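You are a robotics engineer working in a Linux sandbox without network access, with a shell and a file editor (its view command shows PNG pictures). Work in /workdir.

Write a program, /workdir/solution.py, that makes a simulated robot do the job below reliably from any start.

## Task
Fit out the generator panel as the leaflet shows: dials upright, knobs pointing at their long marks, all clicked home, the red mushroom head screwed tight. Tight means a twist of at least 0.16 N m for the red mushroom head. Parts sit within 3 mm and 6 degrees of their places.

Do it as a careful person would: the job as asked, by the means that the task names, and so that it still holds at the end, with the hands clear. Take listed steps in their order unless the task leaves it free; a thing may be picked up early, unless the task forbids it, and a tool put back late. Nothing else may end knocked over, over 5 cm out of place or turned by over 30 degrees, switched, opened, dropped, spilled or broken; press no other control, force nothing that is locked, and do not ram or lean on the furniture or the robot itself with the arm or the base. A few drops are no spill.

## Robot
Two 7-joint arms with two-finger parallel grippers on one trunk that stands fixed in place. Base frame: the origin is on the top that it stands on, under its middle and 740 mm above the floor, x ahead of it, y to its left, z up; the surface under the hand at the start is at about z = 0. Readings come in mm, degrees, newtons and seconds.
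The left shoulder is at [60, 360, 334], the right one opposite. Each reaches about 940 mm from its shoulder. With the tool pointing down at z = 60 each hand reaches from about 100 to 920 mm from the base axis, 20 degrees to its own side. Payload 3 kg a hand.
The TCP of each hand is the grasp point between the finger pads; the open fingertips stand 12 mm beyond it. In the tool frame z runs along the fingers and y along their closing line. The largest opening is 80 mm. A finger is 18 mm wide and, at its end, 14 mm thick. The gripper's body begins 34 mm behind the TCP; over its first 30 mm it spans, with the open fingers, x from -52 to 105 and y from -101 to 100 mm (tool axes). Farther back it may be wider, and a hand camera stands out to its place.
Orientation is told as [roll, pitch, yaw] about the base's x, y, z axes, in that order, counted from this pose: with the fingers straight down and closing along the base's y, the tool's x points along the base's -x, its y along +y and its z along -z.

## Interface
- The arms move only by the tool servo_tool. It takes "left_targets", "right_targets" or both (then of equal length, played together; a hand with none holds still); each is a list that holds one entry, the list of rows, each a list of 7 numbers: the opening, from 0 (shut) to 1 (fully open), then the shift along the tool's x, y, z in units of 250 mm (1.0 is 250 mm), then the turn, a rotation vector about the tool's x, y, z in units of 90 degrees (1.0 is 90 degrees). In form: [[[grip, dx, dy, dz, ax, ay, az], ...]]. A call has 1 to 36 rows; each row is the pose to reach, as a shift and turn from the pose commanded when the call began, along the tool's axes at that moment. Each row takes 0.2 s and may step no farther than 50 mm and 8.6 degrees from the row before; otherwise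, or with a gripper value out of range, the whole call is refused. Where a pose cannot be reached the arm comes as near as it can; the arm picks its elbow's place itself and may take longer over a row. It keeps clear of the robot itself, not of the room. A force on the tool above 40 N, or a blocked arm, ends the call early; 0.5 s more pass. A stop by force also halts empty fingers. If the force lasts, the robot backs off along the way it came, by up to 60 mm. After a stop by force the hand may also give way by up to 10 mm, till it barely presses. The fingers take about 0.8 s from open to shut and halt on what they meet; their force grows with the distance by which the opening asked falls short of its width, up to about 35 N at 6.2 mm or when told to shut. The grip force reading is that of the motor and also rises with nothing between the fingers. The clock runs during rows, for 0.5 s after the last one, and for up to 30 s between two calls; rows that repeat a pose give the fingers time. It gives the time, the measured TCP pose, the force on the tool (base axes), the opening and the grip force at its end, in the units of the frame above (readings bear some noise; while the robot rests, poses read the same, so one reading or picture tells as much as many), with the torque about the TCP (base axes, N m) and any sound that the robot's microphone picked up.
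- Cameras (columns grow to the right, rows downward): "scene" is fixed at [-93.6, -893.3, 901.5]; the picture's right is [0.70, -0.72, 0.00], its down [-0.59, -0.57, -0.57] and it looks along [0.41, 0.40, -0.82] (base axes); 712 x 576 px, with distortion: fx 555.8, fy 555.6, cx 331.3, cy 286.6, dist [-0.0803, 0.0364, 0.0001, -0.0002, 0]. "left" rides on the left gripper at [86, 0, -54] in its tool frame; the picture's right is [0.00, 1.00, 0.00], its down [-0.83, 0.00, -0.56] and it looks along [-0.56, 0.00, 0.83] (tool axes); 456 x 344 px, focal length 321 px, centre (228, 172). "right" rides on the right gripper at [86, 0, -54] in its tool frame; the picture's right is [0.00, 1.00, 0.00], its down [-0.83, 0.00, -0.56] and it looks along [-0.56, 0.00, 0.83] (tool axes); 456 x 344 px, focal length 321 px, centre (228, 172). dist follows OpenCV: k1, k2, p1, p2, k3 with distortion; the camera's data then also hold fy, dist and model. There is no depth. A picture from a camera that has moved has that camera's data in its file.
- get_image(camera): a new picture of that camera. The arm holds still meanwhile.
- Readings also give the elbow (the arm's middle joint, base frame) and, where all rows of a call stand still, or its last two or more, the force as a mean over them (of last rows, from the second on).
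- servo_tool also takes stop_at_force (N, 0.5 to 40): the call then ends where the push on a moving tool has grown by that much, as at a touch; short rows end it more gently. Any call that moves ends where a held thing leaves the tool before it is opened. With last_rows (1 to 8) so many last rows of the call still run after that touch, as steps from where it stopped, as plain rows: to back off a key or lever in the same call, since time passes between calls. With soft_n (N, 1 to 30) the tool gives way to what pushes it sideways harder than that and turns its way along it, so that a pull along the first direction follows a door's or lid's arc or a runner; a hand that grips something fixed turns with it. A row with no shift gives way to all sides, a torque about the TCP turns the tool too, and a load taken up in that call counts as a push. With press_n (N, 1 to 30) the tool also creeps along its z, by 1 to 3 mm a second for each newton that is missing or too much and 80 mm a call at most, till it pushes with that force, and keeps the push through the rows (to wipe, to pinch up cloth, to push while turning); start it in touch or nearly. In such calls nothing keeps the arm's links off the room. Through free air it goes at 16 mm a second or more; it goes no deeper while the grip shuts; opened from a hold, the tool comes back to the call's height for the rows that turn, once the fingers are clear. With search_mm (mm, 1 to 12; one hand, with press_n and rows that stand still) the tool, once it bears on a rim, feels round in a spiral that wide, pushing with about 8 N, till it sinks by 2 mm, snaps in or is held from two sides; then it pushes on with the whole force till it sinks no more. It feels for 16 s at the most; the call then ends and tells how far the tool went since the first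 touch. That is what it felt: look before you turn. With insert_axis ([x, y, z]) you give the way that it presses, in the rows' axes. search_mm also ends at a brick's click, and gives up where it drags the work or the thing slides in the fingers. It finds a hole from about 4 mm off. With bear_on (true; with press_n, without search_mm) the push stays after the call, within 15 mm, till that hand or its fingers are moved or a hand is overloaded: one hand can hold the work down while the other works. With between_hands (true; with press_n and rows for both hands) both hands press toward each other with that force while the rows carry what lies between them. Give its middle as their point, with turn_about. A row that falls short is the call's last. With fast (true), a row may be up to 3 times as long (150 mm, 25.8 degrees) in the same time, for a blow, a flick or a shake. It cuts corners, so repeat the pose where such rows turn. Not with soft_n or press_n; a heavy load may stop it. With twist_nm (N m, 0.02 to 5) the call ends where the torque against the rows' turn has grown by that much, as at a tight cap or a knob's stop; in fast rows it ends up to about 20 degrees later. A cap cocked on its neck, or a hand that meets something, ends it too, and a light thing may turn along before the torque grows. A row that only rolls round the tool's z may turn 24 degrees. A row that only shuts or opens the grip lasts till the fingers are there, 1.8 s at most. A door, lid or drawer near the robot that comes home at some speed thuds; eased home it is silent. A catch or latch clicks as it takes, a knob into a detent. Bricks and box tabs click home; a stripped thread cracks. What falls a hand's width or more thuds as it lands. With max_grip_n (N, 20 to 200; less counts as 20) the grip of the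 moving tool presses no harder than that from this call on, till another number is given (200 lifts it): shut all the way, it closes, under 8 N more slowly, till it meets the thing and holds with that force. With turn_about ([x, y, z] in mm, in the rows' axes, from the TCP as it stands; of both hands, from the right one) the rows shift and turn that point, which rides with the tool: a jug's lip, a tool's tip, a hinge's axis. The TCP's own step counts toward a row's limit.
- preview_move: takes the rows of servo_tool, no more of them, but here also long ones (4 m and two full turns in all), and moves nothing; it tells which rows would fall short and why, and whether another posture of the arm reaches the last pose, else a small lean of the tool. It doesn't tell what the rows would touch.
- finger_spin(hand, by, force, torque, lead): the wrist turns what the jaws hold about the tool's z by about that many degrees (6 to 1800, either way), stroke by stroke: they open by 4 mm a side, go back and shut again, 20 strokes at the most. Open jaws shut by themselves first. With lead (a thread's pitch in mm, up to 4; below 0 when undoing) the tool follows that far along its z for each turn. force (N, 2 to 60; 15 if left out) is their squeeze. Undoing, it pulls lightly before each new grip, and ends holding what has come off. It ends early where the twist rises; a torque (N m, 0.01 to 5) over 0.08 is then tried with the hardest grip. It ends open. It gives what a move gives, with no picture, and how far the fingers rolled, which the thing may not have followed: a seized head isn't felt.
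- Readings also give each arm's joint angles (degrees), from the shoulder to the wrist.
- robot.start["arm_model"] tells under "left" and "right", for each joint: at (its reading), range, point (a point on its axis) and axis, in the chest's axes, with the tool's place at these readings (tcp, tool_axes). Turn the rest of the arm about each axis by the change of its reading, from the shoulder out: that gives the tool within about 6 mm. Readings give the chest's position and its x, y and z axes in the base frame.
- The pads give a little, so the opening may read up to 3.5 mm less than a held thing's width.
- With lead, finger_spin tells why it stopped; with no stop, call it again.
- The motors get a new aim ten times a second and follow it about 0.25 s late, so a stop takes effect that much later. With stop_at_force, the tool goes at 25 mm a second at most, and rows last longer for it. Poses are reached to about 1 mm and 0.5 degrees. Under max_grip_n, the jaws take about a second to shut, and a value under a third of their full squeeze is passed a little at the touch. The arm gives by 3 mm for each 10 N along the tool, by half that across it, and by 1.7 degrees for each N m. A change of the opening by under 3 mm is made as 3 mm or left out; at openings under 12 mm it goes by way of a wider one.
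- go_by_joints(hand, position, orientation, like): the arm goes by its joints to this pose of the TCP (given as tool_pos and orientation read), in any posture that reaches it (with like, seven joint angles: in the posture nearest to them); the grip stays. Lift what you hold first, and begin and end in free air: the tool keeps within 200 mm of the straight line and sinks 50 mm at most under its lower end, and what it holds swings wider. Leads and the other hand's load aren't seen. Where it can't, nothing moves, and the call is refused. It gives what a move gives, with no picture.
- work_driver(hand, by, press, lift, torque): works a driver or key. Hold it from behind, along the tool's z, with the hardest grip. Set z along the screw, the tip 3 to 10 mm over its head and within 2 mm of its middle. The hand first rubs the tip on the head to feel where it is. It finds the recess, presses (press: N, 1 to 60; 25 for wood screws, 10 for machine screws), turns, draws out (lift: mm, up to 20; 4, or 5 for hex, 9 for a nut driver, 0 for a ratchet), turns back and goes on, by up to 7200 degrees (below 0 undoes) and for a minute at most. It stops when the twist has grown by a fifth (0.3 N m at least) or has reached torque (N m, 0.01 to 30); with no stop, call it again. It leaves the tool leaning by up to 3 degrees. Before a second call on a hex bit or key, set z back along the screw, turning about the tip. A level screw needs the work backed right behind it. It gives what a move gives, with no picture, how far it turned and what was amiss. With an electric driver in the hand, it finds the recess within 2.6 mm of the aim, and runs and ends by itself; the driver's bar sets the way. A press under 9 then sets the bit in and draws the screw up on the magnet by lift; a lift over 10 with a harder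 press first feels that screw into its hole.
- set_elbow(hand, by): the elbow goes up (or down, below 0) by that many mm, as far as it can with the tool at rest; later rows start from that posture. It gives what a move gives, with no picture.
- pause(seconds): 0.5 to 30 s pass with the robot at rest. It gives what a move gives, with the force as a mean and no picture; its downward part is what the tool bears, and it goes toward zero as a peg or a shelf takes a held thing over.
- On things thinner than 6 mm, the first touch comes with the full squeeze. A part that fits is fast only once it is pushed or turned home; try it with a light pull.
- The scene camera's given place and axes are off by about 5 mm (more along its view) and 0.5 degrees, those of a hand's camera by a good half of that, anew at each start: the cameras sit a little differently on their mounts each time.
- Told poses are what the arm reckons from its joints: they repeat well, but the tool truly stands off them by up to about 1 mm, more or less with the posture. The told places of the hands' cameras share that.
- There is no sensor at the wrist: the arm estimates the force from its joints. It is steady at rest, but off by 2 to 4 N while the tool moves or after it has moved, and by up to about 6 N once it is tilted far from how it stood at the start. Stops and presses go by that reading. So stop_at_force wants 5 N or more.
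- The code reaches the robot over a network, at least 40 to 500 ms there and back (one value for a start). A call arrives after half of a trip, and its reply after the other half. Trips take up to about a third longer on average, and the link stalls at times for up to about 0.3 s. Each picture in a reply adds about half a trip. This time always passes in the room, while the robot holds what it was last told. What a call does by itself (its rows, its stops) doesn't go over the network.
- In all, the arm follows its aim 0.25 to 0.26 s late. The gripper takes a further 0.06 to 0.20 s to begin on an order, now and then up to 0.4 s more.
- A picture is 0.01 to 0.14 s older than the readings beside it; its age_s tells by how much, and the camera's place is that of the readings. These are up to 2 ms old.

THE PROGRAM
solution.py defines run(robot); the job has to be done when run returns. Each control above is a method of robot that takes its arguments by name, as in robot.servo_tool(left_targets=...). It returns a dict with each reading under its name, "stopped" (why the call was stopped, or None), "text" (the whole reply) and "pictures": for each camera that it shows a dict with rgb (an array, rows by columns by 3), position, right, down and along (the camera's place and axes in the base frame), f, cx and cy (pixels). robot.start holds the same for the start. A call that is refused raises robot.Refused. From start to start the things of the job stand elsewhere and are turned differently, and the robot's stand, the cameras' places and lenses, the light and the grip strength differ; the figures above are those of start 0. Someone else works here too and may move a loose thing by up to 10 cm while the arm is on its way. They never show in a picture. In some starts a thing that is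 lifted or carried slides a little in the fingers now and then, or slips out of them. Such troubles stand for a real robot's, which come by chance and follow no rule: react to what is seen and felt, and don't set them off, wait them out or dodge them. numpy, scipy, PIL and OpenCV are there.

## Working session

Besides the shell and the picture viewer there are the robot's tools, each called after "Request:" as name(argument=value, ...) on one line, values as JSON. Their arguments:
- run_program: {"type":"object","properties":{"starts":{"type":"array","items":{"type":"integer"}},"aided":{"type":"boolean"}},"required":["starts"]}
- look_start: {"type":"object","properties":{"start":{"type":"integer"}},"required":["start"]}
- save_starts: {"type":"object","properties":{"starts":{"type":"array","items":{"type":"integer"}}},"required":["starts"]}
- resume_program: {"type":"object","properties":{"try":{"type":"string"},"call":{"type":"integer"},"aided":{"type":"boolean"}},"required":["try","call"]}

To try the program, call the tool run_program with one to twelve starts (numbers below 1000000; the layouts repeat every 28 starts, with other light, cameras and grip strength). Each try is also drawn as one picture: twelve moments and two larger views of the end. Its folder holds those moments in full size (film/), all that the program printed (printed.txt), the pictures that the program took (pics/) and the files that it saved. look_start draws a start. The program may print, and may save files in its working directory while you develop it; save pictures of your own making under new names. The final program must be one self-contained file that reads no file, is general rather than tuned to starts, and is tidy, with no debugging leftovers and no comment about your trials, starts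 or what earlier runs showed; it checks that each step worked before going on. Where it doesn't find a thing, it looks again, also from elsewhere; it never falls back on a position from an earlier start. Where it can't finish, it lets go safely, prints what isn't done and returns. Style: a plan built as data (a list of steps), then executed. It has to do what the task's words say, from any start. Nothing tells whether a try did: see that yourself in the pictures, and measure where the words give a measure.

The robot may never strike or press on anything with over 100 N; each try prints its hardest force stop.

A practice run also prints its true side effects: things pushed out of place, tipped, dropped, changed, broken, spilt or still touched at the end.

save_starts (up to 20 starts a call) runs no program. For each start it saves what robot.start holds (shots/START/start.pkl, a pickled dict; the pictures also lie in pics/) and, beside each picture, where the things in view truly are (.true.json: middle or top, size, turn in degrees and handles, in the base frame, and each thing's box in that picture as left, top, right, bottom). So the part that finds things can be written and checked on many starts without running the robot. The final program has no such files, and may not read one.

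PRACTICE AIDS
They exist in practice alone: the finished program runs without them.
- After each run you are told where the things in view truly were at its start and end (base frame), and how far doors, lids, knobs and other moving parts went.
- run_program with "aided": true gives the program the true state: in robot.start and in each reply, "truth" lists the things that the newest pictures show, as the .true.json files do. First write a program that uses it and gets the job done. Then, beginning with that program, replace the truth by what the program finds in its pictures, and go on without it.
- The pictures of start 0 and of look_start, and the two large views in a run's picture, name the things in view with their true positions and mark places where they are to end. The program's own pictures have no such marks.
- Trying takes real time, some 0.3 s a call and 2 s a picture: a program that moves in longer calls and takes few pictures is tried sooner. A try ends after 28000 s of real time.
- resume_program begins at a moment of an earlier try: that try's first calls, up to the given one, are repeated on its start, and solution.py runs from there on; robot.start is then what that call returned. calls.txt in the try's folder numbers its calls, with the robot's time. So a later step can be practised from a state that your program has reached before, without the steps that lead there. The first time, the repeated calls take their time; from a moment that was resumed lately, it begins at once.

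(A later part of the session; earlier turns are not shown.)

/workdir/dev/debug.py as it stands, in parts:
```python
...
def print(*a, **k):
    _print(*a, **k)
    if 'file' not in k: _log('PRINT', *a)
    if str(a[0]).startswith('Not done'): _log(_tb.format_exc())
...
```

Request:
run_program(starts=[137,138,139,140,141,144,151,152,156,157,161,162], aided=false)

```text
start 137: the program ran to its end; ended at 698 s after 308 calls; force stops 0; side effects: none; picture: runs/033_start137/film.png
truly, at the start (base frame, mm): yellow stop collar middle [451.0, -124.0, 5.0], turned -102.0 degrees; black panel meter middle [153.0, -104.0, 21.0], turned -71.0 degrees; grey panel meter middle [421.0, -31.0, 21.0], turned -90.0 degrees; white panel meter middle [296.0, -45.0, 21.0], turned -94.0 degrees; white pilot lamp middle [449.0, -644.0, 19.0], turned -120.0 degrees; yellow pilot lamp middle [345.0, -614.0, 19.0], turned -100.0 degrees; green pilot lamp middle [242.0, -613.0, 19.0], turned -124.0 degrees; blue pilot lamp middle [449.0, -565.0, 19.0], turned -54.0 degrees; red pilot lamp middle [237.0, -548.0, 19.0], turned -75.0 degrees; square green pushbutton middle [371.0, -563.0, 19.0], turned -74.0 degrees; square red pushbutton middle [517.0, -627.0, 19.0], turned -81.0 degrees; black pointer knob middle [295.0, -114.0, 10.0], turned -75.0 degrees; blue pointer knob middle [115.0, -215.0, 10.0], turned -68.0 degrees; red mushroom head middle [366.0, -134.0, 13.0], turned -76.0 degrees; leaflet middle [610.0, -327.0, 133.0], turned -95.0 degrees; teal caddy middle [333.0, 125.0, 14.0], turned -90.0 degrees
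truly, at the end (base frame, mm): yellow stop collar middle [390.0, -462.0, 55.0], turned -4.0 degrees; black panel meter middle [390.0, -242.0, 41.0], turned -90.0 degrees; grey panel meter middle [390.0, -316.0, 41.0], turned -90.0 degrees; white panel meter middle [390.0, -390.0, 41.0], turned -90.0 degrees; white pilot lamp middle [325.0, -234.0, 45.0], turned -59.0 degrees; yellow pilot lamp middle [325.0, -292.0, 45.0], turned -17.0 degrees; green pilot lamp middle [325.0, -350.0, 45.0], turned -72.0 degrees; blue pilot lamp middle [325.0, -408.0, 45.0], turned -31.0 degrees; red pilot lamp middle [325.0, -466.0, 45.0], turned -52.0 degrees; square green pushbutton middle [268.0, -234.0, 45.0], turned 1.0 degrees; square red pushbutton middle [268.0, -292.0, 45.0], turned 0.0 degrees; square black pushbutton middle [268.0, -350.0, 45.0], turned -90.0 degrees; black pointer knob middle [268.0, -408.0, 60.0], turned -90.0 degrees; blue pointer knob middle [268.0, -466.0, 60.0], turned -89.0 degrees; red mushroom head middle [390.0, -462.0, 78.0], turned 2.0 degrees; leaflet middle [610.0, -327.0, 133.0], turned -95.0 degrees

start 138: the program ran to its end; ended at 758 s after 341 calls; force stops 0; side effects: none; picture: runs/033_start138/film.png
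truly, at the start (base frame, mm): yellow stop collar middle [481.0, -140.0, 5.0], turned -89.0 degrees; black panel meter middle [128.0, -67.0, 21.0], turned -92.0 degrees; grey panel meter middle [492.0, -40.0, 21.0], turned -66.0 degrees; white panel meter middle [343.0, -66.0, 21.0], turned -72.0 degrees; white pilot lamp middle [354.0, -647.0, 19.0], turned -83.0 degrees; yellow pilot lamp middle [168.0, -446.0, 19.0], turned -125.0 degrees; green pilot lamp middle [145.0, -622.0, 19.0], turned -117.0 degrees; blue pilot lamp middle [434.0, -544.0, 19.0], turned -118.0 degrees; red pilot lamp middle [233.0, -628.0, 19.0], turned -117.0 degrees; square green pushbutton middle [356.0, -565.0, 19.0], turned -94.0 degrees; square red pushbutton middle [423.0, -639.0, 19.0], turned -102.0 degrees; square black pushbutton middle [225.0, -557.0, 19.0], turned -109.0 degrees; black pointer knob middle [193.0, -256.0, 10.0], turned -89.0 degrees; blue pointer knob middle [252.0, -83.0, 10.0], turned -107.0 degrees; red mushroom head middle [364.0, -136.0, 13.0], turned -84.0 degrees; leaflet middle [601.0, -413.0, 133.0], turned -83.0 degrees
truly, at the end (base frame, mm): yellow stop collar middle [391.0, -462.0, 55.0], turned -29.0 degrees; black panel meter middle [390.0, -242.0, 41.0], turned -90.0 degrees; grey panel meter middle [390.0, -316.0, 41.0], turned -90.0 degrees; white panel meter middle [390.0, -390.0, 41.0], turned -90.0 degrees; white pilot lamp middle [325.0, -234.0, 45.0], turned -16.0 degrees; yellow pilot lamp middle [325.0, -292.0, 45.0], turned -50.0 degrees; green pilot lamp middle [325.0, -350.0, 45.0], turned -41.0 degrees; blue pilot lamp middle [325.0, -408.0, 45.0], turned -81.0 degrees; red pilot lamp middle [325.0, -466.0, 45.0], turned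 -79.0 degrees; square green pushbutton middle [268.0, -234.0, 45.0], turned 0.0 degrees; square red pushbutton middle [268.0, -292.0, 45.0], turned -90.0 degrees; square black pushbutton middle [268.0, -350.0, 45.0], turned 0.0 degrees; black pointer knob middle [268.0, -408.0, 60.0], turned -90.0 degrees; blue pointer knob middle [268.0, -466.0, 60.0], turned -91.0 degrees; red mushroom head middle [390.0, -462.0, 78.0], turned 8.0 degrees; leaflet middle [601.0, -413.0, 133.0], turned -83.0 degrees
blue lamp: things have shifted round the blue lamp

start 139: the program ran to its end; ended at 815 s after 314 calls; force stops 0; side effects: none; picture: runs/033_start139/film.png
truly, at the start (base frame, mm): yellow stop collar middle [445.0, -255.0, 5.0], turned -88.0 degrees; black panel meter middle [233.0, -163.0, 21.0], turned -122.0 degrees; grey panel meter middle [442.0, -150.0, 21.0], turned -87.0 degrees; white panel meter middle [332.0, -162.0, 21.0], turned -77.0 degrees; white pilot lamp middle [357.0, -742.0, 19.0], turned -79.0 degrees; yellow pilot lamp middle [269.0, -647.0, 19.0], turned -74.0 degrees; green pilot lamp middle [179.0, -675.0, 19.0], turned -123.0 degrees; blue pilot lamp middle [418.0, -676.0, 19.0], turned -57.0 degrees; red pilot lamp middle [263.0, -714.0, 19.0], turned -107.0 degrees; square green pushbutton middle [354.0, -662.0, 19.0], turned -116.0 degrees; square red pushbutton middle [419.0, -749.0, 19.0], turned -74.0 degrees; square black pushbutton middle [190.0, -591.0, 19.0], turned -90.0 degrees; black pointer knob middle [182.0, -275.0, 10.0], turned -98.0 degrees; blue pointer knob middle [278.0, -252.0, 10.0], turned -73.0 degrees; red mushroom head middle [357.0, -228.0, 13.0], turned -86.0 degrees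; teal caddy middle [333.0, 25.0, 14.0], turned -90.0 degrees
truly, at the end (base frame, mm): yellow stop collar middle [391.0, -562.0, 55.0], turned -44.0 degrees; black panel meter middle [390.0, -342.0, 41.0], turned -90.0 degrees; grey panel meter middle [390.0, -416.0, 41.0], turned -90.0 degrees; white panel meter middle [390.0, -490.0, 41.0], turned -90.0 degrees; white pilot lamp middle [325.0, -334.0, 45.0], turned -20.0 degrees; yellow pilot lamp middle [325.0, -392.0, 45.0], turned -28.0 degrees; green pilot lamp middle [325.0, -450.0, 45.0], turned -56.0 degrees; blue pilot lamp middle [325.0, -508.0, 45.0], turned -35.0 degrees; red pilot lamp middle [325.0, -566.0, 45.0], turned -48.0 degrees; square green pushbutton middle [268.0, -334.0, 45.0], turned 0.0 degrees; square red pushbutton middle [268.0, -392.0, 45.0], turned 89.0 degrees; square black pushbutton middle [268.0, -450.0, 45.0], turned -90.0 degrees; black pointer knob middle [268.0, -508.0, 60.0], turned -91.0 degrees; blue pointer knob middle [268.0, -566.0, 60.0], turned -90.0 degrees; red mushroom head middle [390.0, -562.0, 78.0], turned -161.0 degrees; leaflet middle [567.0, -521.0, 133.0], turned -91.0 degrees

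start 140: the program ran to its end; ended at 740 s after 316 calls; force stops 0; side effects: none; picture: runs/033_start140/film.png
truly, at the start (base frame, mm): yellow stop collar middle [492.0, -219.0, 5.0], turned -105.0 degrees; black panel meter middle [138.0, -156.0, 21.0], turned -97.0 degrees; grey panel meter middle [439.0, -137.0, 21.0], turned -98.0 degrees; white panel meter middle [291.0, -152.0, 21.0], turned -71.0 degrees; white pilot lamp middle [349.0, -707.0, 19.0], turned -86.0 degrees; yellow pilot lamp middle [241.0, -669.0, 19.0], turned -97.0 degrees; green pilot lamp middle [171.0, -692.0, 19.0], turned -118.0 degrees; blue pilot lamp middle [419.0, -644.0, 19.0], turned -97.0 degrees; red pilot lamp middle [297.0, -696.0, 19.0], turned -79.0 degrees; square green pushbutton middle [362.0, -642.0, 19.0], turned -62.0 degrees; square red pushbutton middle [410.0, -721.0, 19.0], turned -80.0 degrees; square black pushbutton middle [167.0, -641.0, 19.0], turned -92.0 degrees; blue pointer knob middle [183.0, -294.0, 10.0], turned -86.0 degrees; red mushroom head middle [363.0, -208.0, 13.0], turned -97.0 degrees; teal caddy middle [333.0, 25.0, 14.0], turned -90.0 degrees; swab tube middle [433.0, 180.0, 40.0], turned -90.0 degrees
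truly, at the end (base frame, mm): yellow stop collar middle [390.0, -563.0, 55.0], turned -30.0 degrees; black panel meter middle [390.0, -342.0, 41.0], turned -90.0 degrees; grey panel meter middle [390.0, -416.0, 41.0], turned -90.0 degrees; white panel meter middle [390.0, -490.0, 41.0], turned -90.0 degrees; white pilot lamp middle [325.0, -334.0, 45.0], turned -26.0 degrees; yellow pilot lamp middle [325.0, -392.0, 45.0], turned -37.0 degrees; green pilot lamp middle [325.0, -450.0, 45.0], turned -51.0 degrees; blue pilot lamp middle [325.0, -508.0, 45.0], turned 121.0 degrees; red pilot lamp middle [325.0, -566.0, 45.0], turned -27.0 degrees; square green pushbutton middle [268.0, -334.0, 45.0], turned 0.0 degrees; square red pushbutton middle [268.0, -392.0, 45.0], turned 90.0 degrees; square black pushbutton middle [268.0, -450.0, 45.0], turned 0.0 degrees; black pointer knob middle [268.0, -508.0, 60.0], turned -90.0 degrees; blue pointer knob middle [268.0, -566.0, 60.0], turned -90.0 degrees; red mushroom head middle [390.0, -562.0, 78.0], turned -58.0 degrees; leaflet middle [556.0, -543.0, 133.0], turned -89.0 degrees

start 141: the program ran to its end; ended at 842 s after 358 calls; force stops 0; side effects: none; picture: runs/033_start141/film.png
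truly, at the start (base frame, mm): yellow stop collar middle [423.0, -148.0, 5.0], turned -76.0 degrees; black panel meter middle [188.0, -56.0, 21.0], turned -83.0 degrees; grey panel meter middle [455.0, -31.0, 21.0], turned -86.0 degrees; white panel meter middle [292.0, -60.0, 21.0], turned -76.0 degrees; white pilot lamp middle [368.0, -622.0, 19.0], turned -105.0 degrees; yellow pilot lamp middle [176.0, -455.0, 19.0], turned -76.0 degrees; green pilot lamp middle [243.0, -592.0, 19.0], turned -77.0 degrees; blue pilot lamp middle [418.0, -582.0, 19.0], turned -104.0 degrees; red pilot lamp middle [300.0, -643.0, 19.0], turned -91.0 degrees; square green pushbutton middle [346.0, -571.0, 19.0], turned -105.0 degrees; square red pushbutton middle [421.0, -652.0, 19.0], turned -76.0 degrees; square black pushbutton middle [178.0, -509.0, 19.0], turned -53.0 degrees; black pointer knob middle [168.0, -144.0, 10.0], turned -125.0 degrees; blue pointer knob middle [116.0, -229.0, 10.0], turned -65.0 degrees; red mushroom head middle [358.0, -106.0, 13.0], turned -89.0 degrees; leaflet middle [584.0, -394.0, 133.0], turned -89.0 degrees
truly, at the end (base frame, mm): yellow stop collar middle [391.0, -462.0, 55.0], turned 149.0 degrees; black panel meter middle [390.0, -242.0, 41.0], turned -90.0 degrees; grey panel meter middle [390.0, -316.0, 41.0], turned -90.0 degrees; white panel meter middle [390.0, -390.0, 41.0], turned -90.0 degrees; white pilot lamp middle [325.0, -234.0, 45.0], turned -45.0 degrees; yellow pilot lamp middle [325.0, -292.0, 45.0], turned 5.0 degrees; green pilot lamp middle [325.0, -350.0, 45.0], turned -31.0 degrees; blue pilot lamp middle [325.0, -408.0, 45.0], turned -73.0 degrees; red pilot lamp middle [325.0, -466.0, 45.0], turned -60.0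 degrees; square green pushbutton middle [268.0, -234.0, 45.0], turned 0.0 degrees; square red pushbutton middle [268.0, -292.0, 45.0], turned 0.0 degrees; square black pushbutton middle [268.0, -350.0, 45.0], turned 0.0 degrees; black pointer knob middle [268.0, -408.0, 60.0], turned -89.0 degrees; blue pointer knob middle [268.0, -466.0, 60.0], turned -89.0 degrees; red mushroom head middle [390.0, -462.0, 78.0], turned -65.0 degrees; leaflet middle [584.0, -394.0, 133.0], turned -89.0 degrees
black knob: the black knob does not show in its place

start 144: the program ran to its end; ended at 808 s after 339 calls; force stops 0; side effects: none; picture: runs/033_start144/film.png
truly, at the start (base frame, mm): yellow stop collar middle [441.0, -115.0, 5.0], turned -103.0 degrees; grey panel meter middle [427.0, -40.0, 21.0], turned -100.0 degrees; white panel meter middle [331.0, -62.0, 21.0], turned -108.0 degrees; white pilot lamp middle [357.0, -607.0, 19.0], turned -75.0 degrees; yellow pilot lamp middle [280.0, -532.0, 19.0], turned -87.0 degrees; green pilot lamp middle [179.0, -621.0, 19.0], turned -69.0 degrees; blue pilot lamp middle [462.0, -563.0, 19.0], turned -120.0 degrees; red pilot lamp middle [274.0, -580.0, 19.0], turned -81.0 degrees; square green pushbutton middle [349.0, -554.0, 19.0], turned -78.0 degrees; square red pushbutton middle [462.0, -627.0, 19.0], turned -104.0 degrees; square black pushbutton middle [178.0, -452.0, 19.0], turned -82.0 degrees; black pointer knob middle [200.0, -208.0, 10.0], turned -117.0 degrees; blue pointer knob middle [308.0, -135.0, 10.0], turned -56.0 degrees; red mushroom head middle [367.0, -138.0, 13.0], turned -96.0 degrees; leaflet middle [613.0, -376.0, 133.0], turned -86.0 degrees; teal caddy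 middle [333.0, 125.0, 14.0], turned -90.0 degrees
truly, at the end (base frame, mm): yellow stop collar middle [390.0, -461.0, 55.0], turned 1.0 degrees; black panel meter middle [390.0, -242.0, 41.0], turned -90.0 degrees; grey panel meter middle [390.0, -316.0, 41.0], turned -90.0 degrees; white panel meter middle [390.0, -390.0, 41.0], turned -90.0 degrees; white pilot lamp middle [325.0, -234.0, 45.0], turned -8.0 degrees; yellow pilot lamp middle [325.0, -292.0, 45.0], turned 3.0 degrees; green pilot lamp middle [325.0, -350.0, 45.0], turned -2.0 degrees; blue pilot lamp middle [325.0, -408.0, 45.0], turned -91.0 degrees; red pilot lamp middle [325.0, -466.0, 45.0], turned -59.0 degrees; square green pushbutton middle [268.0, -234.0, 45.0], turned 0.0 degrees; square red pushbutton middle [268.0, -292.0, 45.0], turned -90.0 degrees; square black pushbutton middle [268.0, -350.0, 45.0], turned 0.0 degrees; black pointer knob middle [268.0, -408.0, 60.0], turned -90.0 degrees; blue pointer knob middle [268.0, -466.0, 60.0], turned -90.0 degrees; red mushroom head middle [390.0, -462.0, 78.0], turned 48.0 degrees; leaflet middle [613.0, -376.0, 133.0], turned -86.0 degrees
grey meter: the grey meter does not show in its place

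start 151: the program ran to its end; ended at 681 s after 320 calls; force stops 0; side effects: none; picture: runs/033_start151/film.png
truly, at the start (base frame, mm): yellow stop collar middle [440.0, -256.0, 5.0], turned -87.0 degrees; grey panel meter middle [423.0, -133.0, 21.0], turned -95.0 degrees; white panel meter middle [303.0, -168.0, 21.0], turned -75.0 degrees; white pilot lamp middle [348.0, -741.0, 19.0], turned -78.0 degrees; yellow pilot lamp middle [171.0, -546.0, 19.0], turned -101.0 degrees; green pilot lamp middle [256.0, -640.0, 19.0], turned -58.0 degrees; blue pilot lamp middle [458.0, -697.0, 19.0], turned -92.0 degrees; red pilot lamp middle [281.0, -729.0, 19.0], turned -101.0 degrees; square green pushbutton middle [360.0, -677.0, 19.0], turned -82.0 degrees; square red pushbutton middle [457.0, -748.0, 19.0], turned -98.0 degrees; square black pushbutton middle [169.0, -641.0, 19.0], turned -67.0 degrees; black pointer knob middle [320.0, -241.0, 10.0], turned -95.0 degrees; blue pointer knob middle [219.0, -216.0, 10.0], turned -108.0 degrees; red mushroom head middle [377.0, -267.0, 13.0], turned -88.0 degrees; leaflet middle [603.0, -394.0, 133.0], turned -83.0 degrees; teal caddy middle [334.0, 25.0, 14.0], turned -90.0 degrees
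truly, at the end (base frame, mm): yellow stop collar middle [390.0, -562.0, 55.0], turned -162.0 degrees; black panel meter middle [390.0, -342.0, 41.0], turned -90.0 degrees; grey panel meter middle [390.0, -416.0, 41.0], turned -90.0 degrees; white panel meter middle [390.0, -490.0, 41.0], turned -90.0 degrees; white pilot lamp middle [325.0, -334.0, 45.0], turned -26.0 degrees; yellow pilot lamp middle [325.0, -392.0, 45.0], turned -34.0 degrees; green pilot lamp middle [325.0, -450.0, 45.0], turned 9.0 degrees; blue pilot lamp middle [325.0, -508.0, 45.0], turned -40.0 degrees; red pilot lamp middle [325.0, -566.0, 45.0], turned -42.0 degrees; square green pushbutton middle [268.0, -334.0, 45.0], turned -1.0 degrees; square red pushbutton middle [268.0, -392.0, 45.0], turned -90.0 degrees; square black pushbutton middle [268.0, -450.0, 45.0], turned 0.0 degrees; black pointer knob middle [268.0, -508.0, 60.0], turned -91.0 degrees; blue pointer knob middle [268.0, -566.0, 60.0], turned -91.0 degrees; red mushroom head middle [390.0, -562.0, 78.0], turned -170.0 degrees; leaflet middle [603.0, -394.0, 133.0], turned -83.0 degrees

start 152: the program ran to its end; ended at 905 s after 381 calls; force stops 1, the hardest at 40 N; side effects: none; picture: runs/033_start152/film.png
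truly, at the start (base frame, mm): yellow stop collar middle [460.0, -227.0, 5.0], turned -96.0 degrees; black panel meter middle [166.0, -263.0, 21.0], turned -86.0 degrees; grey panel meter middle [452.0, -147.0, 21.0], turned -104.0 degrees; white panel meter middle [350.0, -153.0, 21.0], turned -115.0 degrees; white pilot lamp middle [490.0, -675.0, 19.0], turned -125.0 degrees; yellow pilot lamp middle [250.0, -654.0, 19.0], turned -116.0 degrees; green pilot lamp middle [203.0, -719.0, 19.0], turned -105.0 degrees; blue pilot lamp middle [346.0, -717.0, 19.0], turned -102.0 degrees; red pilot lamp middle [289.0, -722.0, 19.0], turned -91.0 degrees; square green pushbutton middle [361.0, -653.0, 19.0], turned -85.0 degrees; square red pushbutton middle [484.0, -748.0, 19.0], turned -89.0 degrees; square black pushbutton middle [188.0, -660.0, 19.0], turned -104.0 degrees; black pointer knob middle [307.0, -225.0, 10.0], turned -124.0 degrees; blue pointer knob middle [177.0, -341.0, 10.0], turned -84.0 degrees; red mushroom head middle [369.0, -228.0, 13.0], turned -80.0 degrees; swab tube middle [433.0, 180.0, 40.0], turned -90.0 degrees
truly, at the end (base frame, mm): yellow stop collar middle [390.0, -562.0, 55.0], turned -156.0 degrees; black panel meter middle [390.0, -342.0, 41.0], turned -90.0 degrees; grey panel meter middle [390.0, -416.0, 41.0], turned -90.0 degrees; white panel meter middle [390.0, -490.0, 41.0], turned -90.0 degrees; white pilot lamp middle [325.0, -334.0, 45.0], turned -80.0 degrees; yellow pilot lamp middle [325.0, -392.0, 45.0], turned -64.0 degrees; green pilot lamp middle [325.0, -450.0, 45.0], turned -45.0 degrees; blue pilot lamp middle [325.0, -508.0, 45.0], turned -50.0 degrees; red pilot lamp middle [325.0, -566.0, 45.0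], turned -54.0 degrees; square green pushbutton middle [268.0, -334.0, 45.0], turned 0.0 degrees; square red pushbutton middle [268.0, -392.0, 45.0], turned -90.0 degrees; square black pushbutton middle [268.0, -450.0, 45.0], turned 0.0 degrees; black pointer knob middle [268.0, -508.0, 60.0], turned -91.0 degrees; blue pointer knob middle [268.0, -566.0, 60.0], turned -90.0 degrees; red mushroom head middle [390.0, -562.0, 78.0], turned 137.0 degrees; leaflet middle [620.0, -377.0, 133.0], turned -88.0 degrees
black meter: the fingers missed the black meter
blue knob: go_by_joints was refused: it found no way there; nothing moved

start 156: the program ran to its end; ended at 787 s after 343 calls; force stops 0; side effects: none; picture: runs/033_start156/film.png
truly, at the start (base frame, mm): yellow stop collar middle [433.0, -49.0, 5.0], turned -90.0 degrees; black panel meter middle [141.0, 41.0, 21.0], turned -102.0 degrees; grey panel meter middle [414.0, 48.0, 21.0], turned -121.0 degrees; white panel meter middle [293.0, 24.0, 21.0], turned -97.0 degrees; white pilot lamp middle [417.0, -535.0, 19.0], turned -64.0 degrees; yellow pilot lamp middle [218.0, -478.0, 19.0], turned -83.0 degrees; green pilot lamp middle [245.0, -557.0, 19.0], turned -85.0 degrees; blue pilot lamp middle [435.0, -448.0, 19.0], turned -77.0 degrees; red pilot lamp middle [297.0, -503.0, 19.0], turned -100.0 degrees; square green pushbutton middle [365.0, -451.0, 19.0], turned -114.0 degrees; square red pushbutton middle [506.0, -515.0, 19.0], turned -93.0 degrees; square black pushbutton middle [209.0, -423.0, 19.0], turned -63.0 degrees; black pointer knob middle [197.0, -111.0, 10.0], turned -105.0 degrees; blue pointer knob middle [190.0, -58.0, 10.0], turned -111.0 degrees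; red mushroom head middle [364.0, -26.0, 13.0], turned -109.0 degrees; leaflet middle [598.0, -174.0, 133.0], turned -87.0 degrees
truly, at the end (base frame, mm): yellow stop collar middle [390.0, -361.0, 55.0], turned -165.0 degrees; black panel meter middle [390.0, -142.0, 41.0], turned -90.0 degrees; grey panel meter middle [390.0, -216.0, 41.0], turned -90.0 degrees; white panel meter middle [390.0, -290.0, 41.0], turned -90.0 degrees; white pilot lamp middle [325.0, -134.0, 45.0], turned -4.0 degrees; yellow pilot lamp middle [325.0, -192.0, 45.0], turned -15.0 degrees; green pilot lamp middle [325.0, -250.0, 45.0], turned -10.0 degrees; blue pilot lamp middle [325.0, -308.0, 45.0], turned -62.0 degrees; red pilot lamp middle [325.0, -366.0, 45.0], turned -70.0 degrees; square green pushbutton middle [268.0, -134.0, 45.0], turned -180.0 degrees; square red pushbutton middle [268.0, -192.0, 45.0], turned -91.0 degrees; square black pushbutton middle [268.0, -250.0, 45.0], turned -180.0 degrees; black pointer knob middle [268.0, -308.0, 60.0], turned -91.0 degrees; blue pointer knob middle [268.0, -366.0, 60.0], turned -90.0 degrees; red mushroom head middle [390.0, -362.0, 78.0], turned -9.0 degrees; leaflet middle [598.0, -174.0, 133.0], turned -87.0 degrees
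black button: go_by_joints was refused: it found no way there; nothing moved

start 157: the program ran to its end; ended at 716 s after 333 calls; force stops 0; side effects: none; picture: runs/033_start157/film.png
truly, at the start (base frame, mm): yellow stop collar middle [441.0, -234.0, 5.0], turned -85.0 degrees; grey panel meter middle [510.0, -209.0, 21.0], turned -81.0 degrees; white panel meter middle [310.0, -138.0, 21.0], turned -127.0 degrees; white pilot lamp middle [420.0, -725.0, 19.0], turned -93.0 degrees; yellow pilot lamp middle [195.0, -542.0, 19.0], turned -66.0 degrees; green pilot lamp middle [245.0, -740.0, 19.0], turned -70.0 degrees; blue pilot lamp middle [354.0, -722.0, 19.0], turned -91.0 degrees; red pilot lamp middle [228.0, -660.0, 19.0], turned -61.0 degrees; square green pushbutton middle [361.0, -662.0, 19.0], turned -86.0 degrees; square red pushbutton middle [477.0, -726.0, 19.0], turned -89.0 degrees; square black pushbutton middle [171.0, -616.0, 19.0], turned -117.0 degrees; black pointer knob middle [304.0, -220.0, 10.0], turned -90.0 degrees; blue pointer knob middle [243.0, -230.0, 10.0], turned -108.0 degrees; red mushroom head middle [374.0, -223.0, 13.0], turned -75.0 degrees; teal caddy middle [333.0, 25.0, 14.0], turned -90.0 degrees; swab tube middle [433.0, 180.0, 40.0], turned -90.0 degrees
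truly, at the end (base frame, mm): yellow stop collar middle [389.0, -562.0, 55.0], turned -152.0 degrees; black panel meter middle [390.0, -342.0, 41.0], turned -90.0 degrees; grey panel meter middle [390.0, -416.0, 41.0], turned -90.0 degrees; white panel meter middle [390.0, -490.0, 41.0], turned -90.0 degrees; white pilot lamp middle [325.0, -334.0, 45.0], turned -40.0 degrees; yellow pilot lamp middle [325.0, -392.0, 45.0], turned -66.0 degrees; green pilot lamp middle [325.0, -450.0, 45.0], turned -45.0 degrees; blue pilot lamp middle [325.0, -508.0, 45.0], turned -38.0 degrees; red pilot lamp middle [325.0, -566.0, 45.0], turned -1.0 degrees; square green pushbutton middle [268.0, -334.0, 45.0], turned 1.0 degrees; square red pushbutton middle [268.0, -392.0, 45.0], turned 1.0 degrees; square black pushbutton middle [268.0, -450.0, 45.0], turned -90.0 degrees; black pointer knob middle [268.0, -508.0, 60.0], turned -87.0 degrees; blue pointer knob middle [268.0, -566.0, 60.0], turned -89.0 degrees; red mushroom head middle [390.0, -562.0, 78.0], turned -14.0 degrees; leaflet middle [590.0, -483.0, 133.0], turned -90.0 degrees

start 161: the program ran to its end; ended at 818 s after 356 calls; force stops 0; side effects: none; picture: runs/033_start161/film.png
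truly, at the start (base frame, mm): yellow stop collar middle [448.0, -256.0, 5.0], turned -93.0 degrees; grey panel meter middle [452.0, -166.0, 21.0], turned -59.0 degrees; white panel meter middle [279.0, -168.0, 21.0], turned -73.0 degrees; white pilot lamp middle [384.0, -719.0, 19.0], turned -90.0 degrees; yellow pilot lamp middle [204.0, -667.0, 19.0], turned -107.0 degrees; green pilot lamp middle [215.0, -742.0, 19.0], turned -89.0 degrees; blue pilot lamp middle [422.0, -623.0, 19.0], turned -82.0 degrees; red pilot lamp middle [305.0, -658.0, 19.0], turned -112.0 degrees; square green pushbutton middle [372.0, -659.0, 19.0], turned -81.0 degrees; square red pushbutton middle [429.0, -716.0, 19.0], turned -90.0 degrees; square black pushbutton middle [143.0, -623.0, 19.0], turned -68.0 degrees; black pointer knob middle [191.0, -297.0, 10.0], turned -70.0 degrees; blue pointer knob middle [284.0, -264.0, 10.0], turned -96.0 degrees; red mushroom head middle [352.0, -199.0, 13.0], turned -99.0 degrees; leaflet middle [614.0, -490.0, 133.0], turned -94.0 degrees; teal caddy middle [333.0, 25.0, 14.0], turned -90.0 degrees
truly, at the end (base frame, mm): yellow stop collar middle [391.0, -562.0, 55.0], turned -66.0 degrees; black panel meter middle [390.0, -342.0, 41.0], turned -90.0 degrees; grey panel meter middle [390.0, -416.0, 41.0], turned -90.0 degrees; white panel meter middle [390.0, -490.0, 41.0], turned -90.0 degrees; white pilot lamp middle [325.0, -334.0, 45.0], turned -53.0 degrees; yellow pilot lamp middle [325.0, -392.0, 45.0], turned -39.0 degrees; green pilot lamp middle [325.0, -450.0, 45.0], turned -21.0 degrees; blue pilot lamp middle [325.0, -508.0, 45.0], turned 0.0 degrees; red pilot lamp middle [325.0, -566.0, 45.0], turned -53.0 degrees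; square green pushbutton middle [268.0, -334.0, 45.0], turned 0.0 degrees; square red pushbutton middle [268.0, -392.0, 45.0], turned -90.0 degrees; square black pushbutton middle [268.0, -450.0, 45.0], turned 0.0 degrees; black pointer knob middle [268.0, -508.0, 60.0], turned -90.0 degrees; blue pointer knob middle [268.0, -566.0, 60.0], turned -89.0 degrees; red mushroom head middle [390.0, -562.0, 78.0], turned 98.0 degrees; leaflet middle [614.0, -490.0, 133.0], turned -94.0 degrees
yellow collar: the yellow collar slipped out of the fingers

start 162: the program ran to its end; ended at 878 s after 339 calls; force stops 0; side effects: none; picture: runs/033_start162/film.png
truly, at the start (base frame, mm): yellow stop collar middle [487.0, -239.0, 5.0], turned -84.0 degrees; grey panel meter middle [413.0, -168.0, 21.0], turned -102.0 degrees; white panel meter middle [342.0, -153.0, 21.0], turned -95.0 degrees; white pilot lamp middle [358.0, -755.0, 19.0], turned -77.0 degrees; yellow pilot lamp middle [313.0, -660.0, 19.0], turned -81.0 degrees; green pilot lamp middle [172.0, -724.0, 19.0], turned -57.0 degrees; blue pilot lamp middle [432.0, -660.0, 19.0], turned -82.0 degrees; red pilot lamp middle [247.0, -695.0, 19.0], turned -90.0 degrees; square green pushbutton middle [373.0, -660.0, 19.0], turned -92.0 degrees; square red pushbutton middle [411.0, -721.0, 19.0], turned -60.0 degrees; square black pushbutton middle [200.0, -639.0, 19.0], turned -109.0 degrees; black pointer knob middle [287.0, -223.0, 10.0], turned -103.0 degrees; blue pointer knob middle [183.0, -294.0, 10.0], turned -114.0 degrees; red mushroom head middle [364.0, -238.0, 13.0], turned -90.0 degrees; swab tube middle [433.0, 180.0, 40.0], turned -90.0 degrees; teal caddy middle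 [333.0, 25.0, 14.0], turned -90.0 degrees
truly, at the end (base frame, mm): yellow stop collar middle [390.0, -562.0, 55.0], turned -144.0 degrees; black panel meter middle [390.0, -342.0, 41.0], turned -90.0 degrees; grey panel meter middle [390.0, -416.0, 41.0], turned -90.0 degrees; white panel meter middle [390.0, -490.0, 41.0], turned -90.0 degrees; white pilot lamp middle [325.0, -334.0, 45.0], turned -17.0 degrees; yellow pilot lamp middle [325.0, -392.0, 45.0], turned -29.0 degrees; green pilot lamp middle [325.0, -450.0, 45.0], turned 17.0 degrees; blue pilot lamp middle [325.0, -508.0, 45.0], turned -60.0 degrees; red pilot lamp middle [325.0, -566.0, 45.0], turned -31.0 degrees; square green pushbutton middle [268.0, -334.0, 45.0], turned 0.0 degrees; square red pushbutton middle [268.0, -392.0, 45.0], turned -90.0 degrees; square black pushbutton middle [268.0, -450.0, 45.0], turned 0.0 degrees; black pointer knob middle [268.0, -508.0, 60.0], turned -91.0 degrees; blue pointer knob middle [268.0, -566.0, 60.0], turned -91.0 degrees; red mushroom head middle [390.0, -562.0, 78.0], turned -164.0 degrees; leaflet middle [594.0, -506.0, 133.0], turned -97.0 degrees
blue knob: things have shifted round the blue knob
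```

```bash
cd /workdir; md5sum solution.py; wc -l solution.py; ls runs | tail -15; ls runs/033_start152; grep -n -i -E "force|stopp" runs/033_start152/calls.txt | head -60
```

```text
99ed5fdc1723d023878c7d0f0a253941  solution.py
1942 solution.py
032_start134
032_start135
032_start136
033_start137
033_start138
033_start139
033_start140
033_start141
033_start144
033_start151
033_start152
033_start156
033_start157
033_start161
033_start162
calls.txt
film
film.png
pics
printed.txt
solution.py
```

```bash
cd /workdir; cat runs/033_start152/printed.txt; wc -l runs/033_start152/calls.txt; head -20 runs/033_start152/calls.txt | cut -c1-300
```

```text
black meter: the fingers missed the black meter
blue knob: go_by_joints was refused: it found no way there; nothing moved
379 runs/033_start152/calls.txt
1 2.8 s servo_tool
2 7.9 s servo_tool
3 11.5 s go_by_joints
4 11.7 s get_image
5 14.1 s go_by_joints
6 14.3 s get_image
7 16.5 s go_by_joints
8 16.7 s get_image
9 19.1 s go_by_joints
10 19.2 s get_image
11 21.4 s go_by_joints
12 21.6 s get_image
13 25.1 s go_by_joints
14 25.3 s get_image
15 28.1 s go_by_joints
16 28.3 s get_image
17 32.8 s go_by_joints
18 33.0 s get_image
19 37.2 s go_by_joints
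20 37.4 s get_image
```

View /workdir/runs/033_start152/film.png

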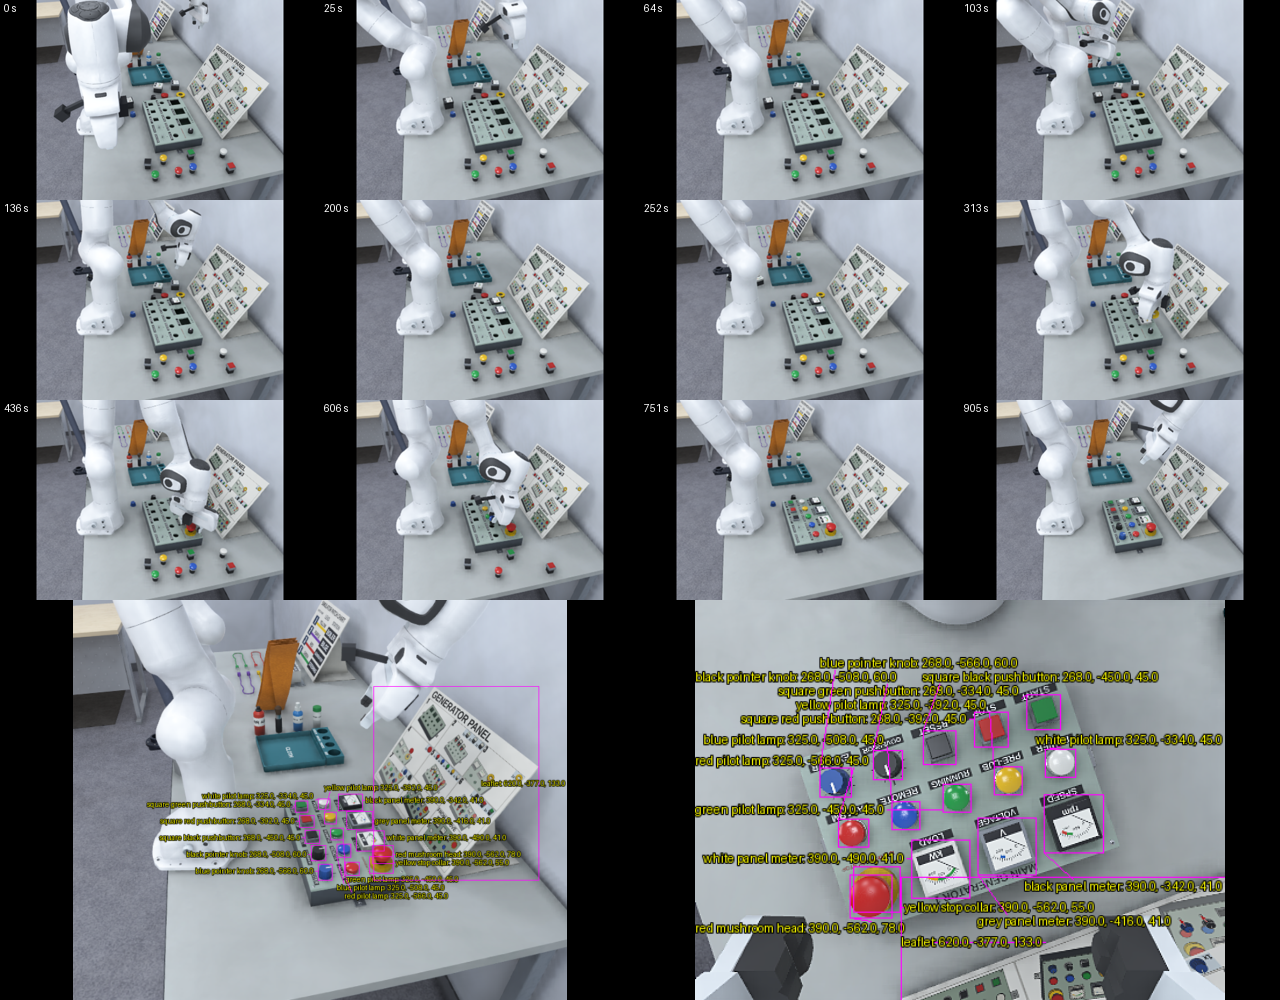

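```bash
cd /workdir; sed -n 20,140p runs/033_start152/calls.txt | tr '\n' ';'; echo; ls runs/033_start152/pics | grep png | tr '\n' ' '
```

```text
20 37.4 s get_image;21 42.0 s go_by_joints;22 42.2 s get_image;23 45.8 s go_by_joints;24 46.0 s get_image;25 50.3 s go_by_joints;26 50.5 s get_image;27 64.4 s go_by_joints;28 68.6 s go_by_joints;29 68.8 s get_image;30 71.4 s go_by_joints;31 71.6 s get_image;32 74.2 s go_by_joints;33 74.4 s get_image;34 77.7 s go_by_joints;35 78.0 s get_image;36 82.9 s go_by_joints;37 84.2 s servo_tool;38 84.4 s preview_move;39 84.6 s get_image;40 88.8 s servo_tool;41 90.1 s servo_tool;42 91.6 s servo_tool;43 93.9 s servo_tool;44 98.4 s go_by_joints;45 102.8 s go_by_joints;46 103.0 s get_image;47 106.6 s go_by_joints;48 107.9 s servo_tool;49 108.1 s preview_move;50 108.3 s get_image;51 112.2 s servo_tool;52 113.7 s servo_tool;53 116.0 s servo_tool;54 117.9 s go_by_joints;55 119.0 s servo_tool;56 119.2 s preview_move;57 120.7 s servo_tool;58 120.9 s get_image;59 122.1 s servo_tool;60 127.8 s servo_tool;61 131.1 s servo_tool;62 132.2 s servo_tool;63 134.1 s servo_tool;64 136.1 s go_by_joints;65 137.4 s servo_tool;66 137.6 s preview_move;67 137.8 s get_image;68 142.8 s servo_tool;69 144.8 s servo_tool;70 147.1 s servo_tool;71 149.8 s go_by_joints;72 151.7 s servo_tool;73 151.8 s preview_move;74 153.4 s servo_tool;75 153.6 s get_image;76 154.8 s servo_tool;77 160.5 s servo_tool;78 164.2 s servo_tool;79 165.8 s servo_tool;80 167.8 s servo_tool;81 200.2 s go_by_joints;82 204.8 s go_by_joints;83 206.1 s servo_tool;84 206.3 s preview_move;85 206.5 s get_image;86 210.7 s servo_tool;87 212.2 s servo_tool;88 214.6 s servo_tool;89 216.3 s go_by_joints;90 217.8 s servo_tool;91 223.0 s servo_tool;92 224.8 s servo_tool;93 230.5 s servo_tool;94 232.9 s servo_tool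;95 235.3 s go_by_joints;96 235.5 s get_image;97 238.0 s servo_tool;98 238.2 s preview_move;99 240.9 s servo_tool;100 243.8 s servo_tool;101 244.9 s servo_tool;102 247.2 s servo_tool;103 252.2 s go_by_joints;104 253.4 s servo_tool;105 257.1 s go_by_joints;106 257.2 s get_image;107 265.5 s go_by_joints;108 266.8 s servo_tool;109 267.0 s preview_move;110 267.1 s get_image;111 271.1 s servo_tool;112 272.7 s servo_tool;113 275.0 s servo_tool;114 280.6 s go_by_joints;115 281.7 s servo_tool;116 281.9 s preview_move;117 283.4 s servo_tool;118 283.5 s get_image;119 284.8 s servo_tool;120 290.5 s servo_tool;121 294.4 s servo_tool;122 295.5 s servo_tool;123 297.6 s servo_tool;124 301.0 s go_by_joints;125 302.5 s servo_tool;126 302.7 s preview_move;127 302.9 s get_image;128 306.5 s servo_tool;129 308.1 s servo_tool;130 310.8 s servo_tool;131 313.1 s go_by_joints;132 314.2 s servo_tool;133 314.4 s preview_move;134 316.2 s servo_tool;135 316.4 s get_image;136 317.7 s servo_tool;137 323.4 s servo_tool;138 324.9 s servo_tool;139 327.0 s servo_tool;140 330.6 s go_by_joints;
000_left.png 000_right.png 000_scene.png 005_right.png 008_right.png 010_right.png 012_right.png 015_right.png 018_right.png 020_right.png 023_right.png 025_right.png 028_right.png 030_right.png 033_right.png 037_left.png 040_left.png 042_left.png 045_left.png 050_left.png 060_right.png 064_right.png 074_right.png 085_right.png 095_right.png 107_left.png 120_left.png 132_right.png 137_right.png 146_right.png 156_right.png 165_right.png 174_right.png 182_right.png 206_right.png 214_right.png 224_right.png 232_right.png 243_right.png 252_right.png 261_right.png 270_right.png 279_right.png 287_right.png 297_right.png 305_right.png 315_right.png 323_right.png 333_right.png 341_right.png 352_left.png 357_left.png 369_right.png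 377_right.png 395_left.png 400_left.png 411_right.png 420_right.png 428_right.png # notes (dev only)
```

```bash
cd /workdir; cp solution.py /workdir/dev/final_solution.py; md5sum dev/final_solution.py
cat > solution.py <<'E'
def run(robot):
    s = robot.start
    print("stopped:", s.get("stopped"))
    print(s["text"][:900])
E
```

```text
99ed5fdc1723d023878c7d0f0a253941  dev/final_solution.py
```

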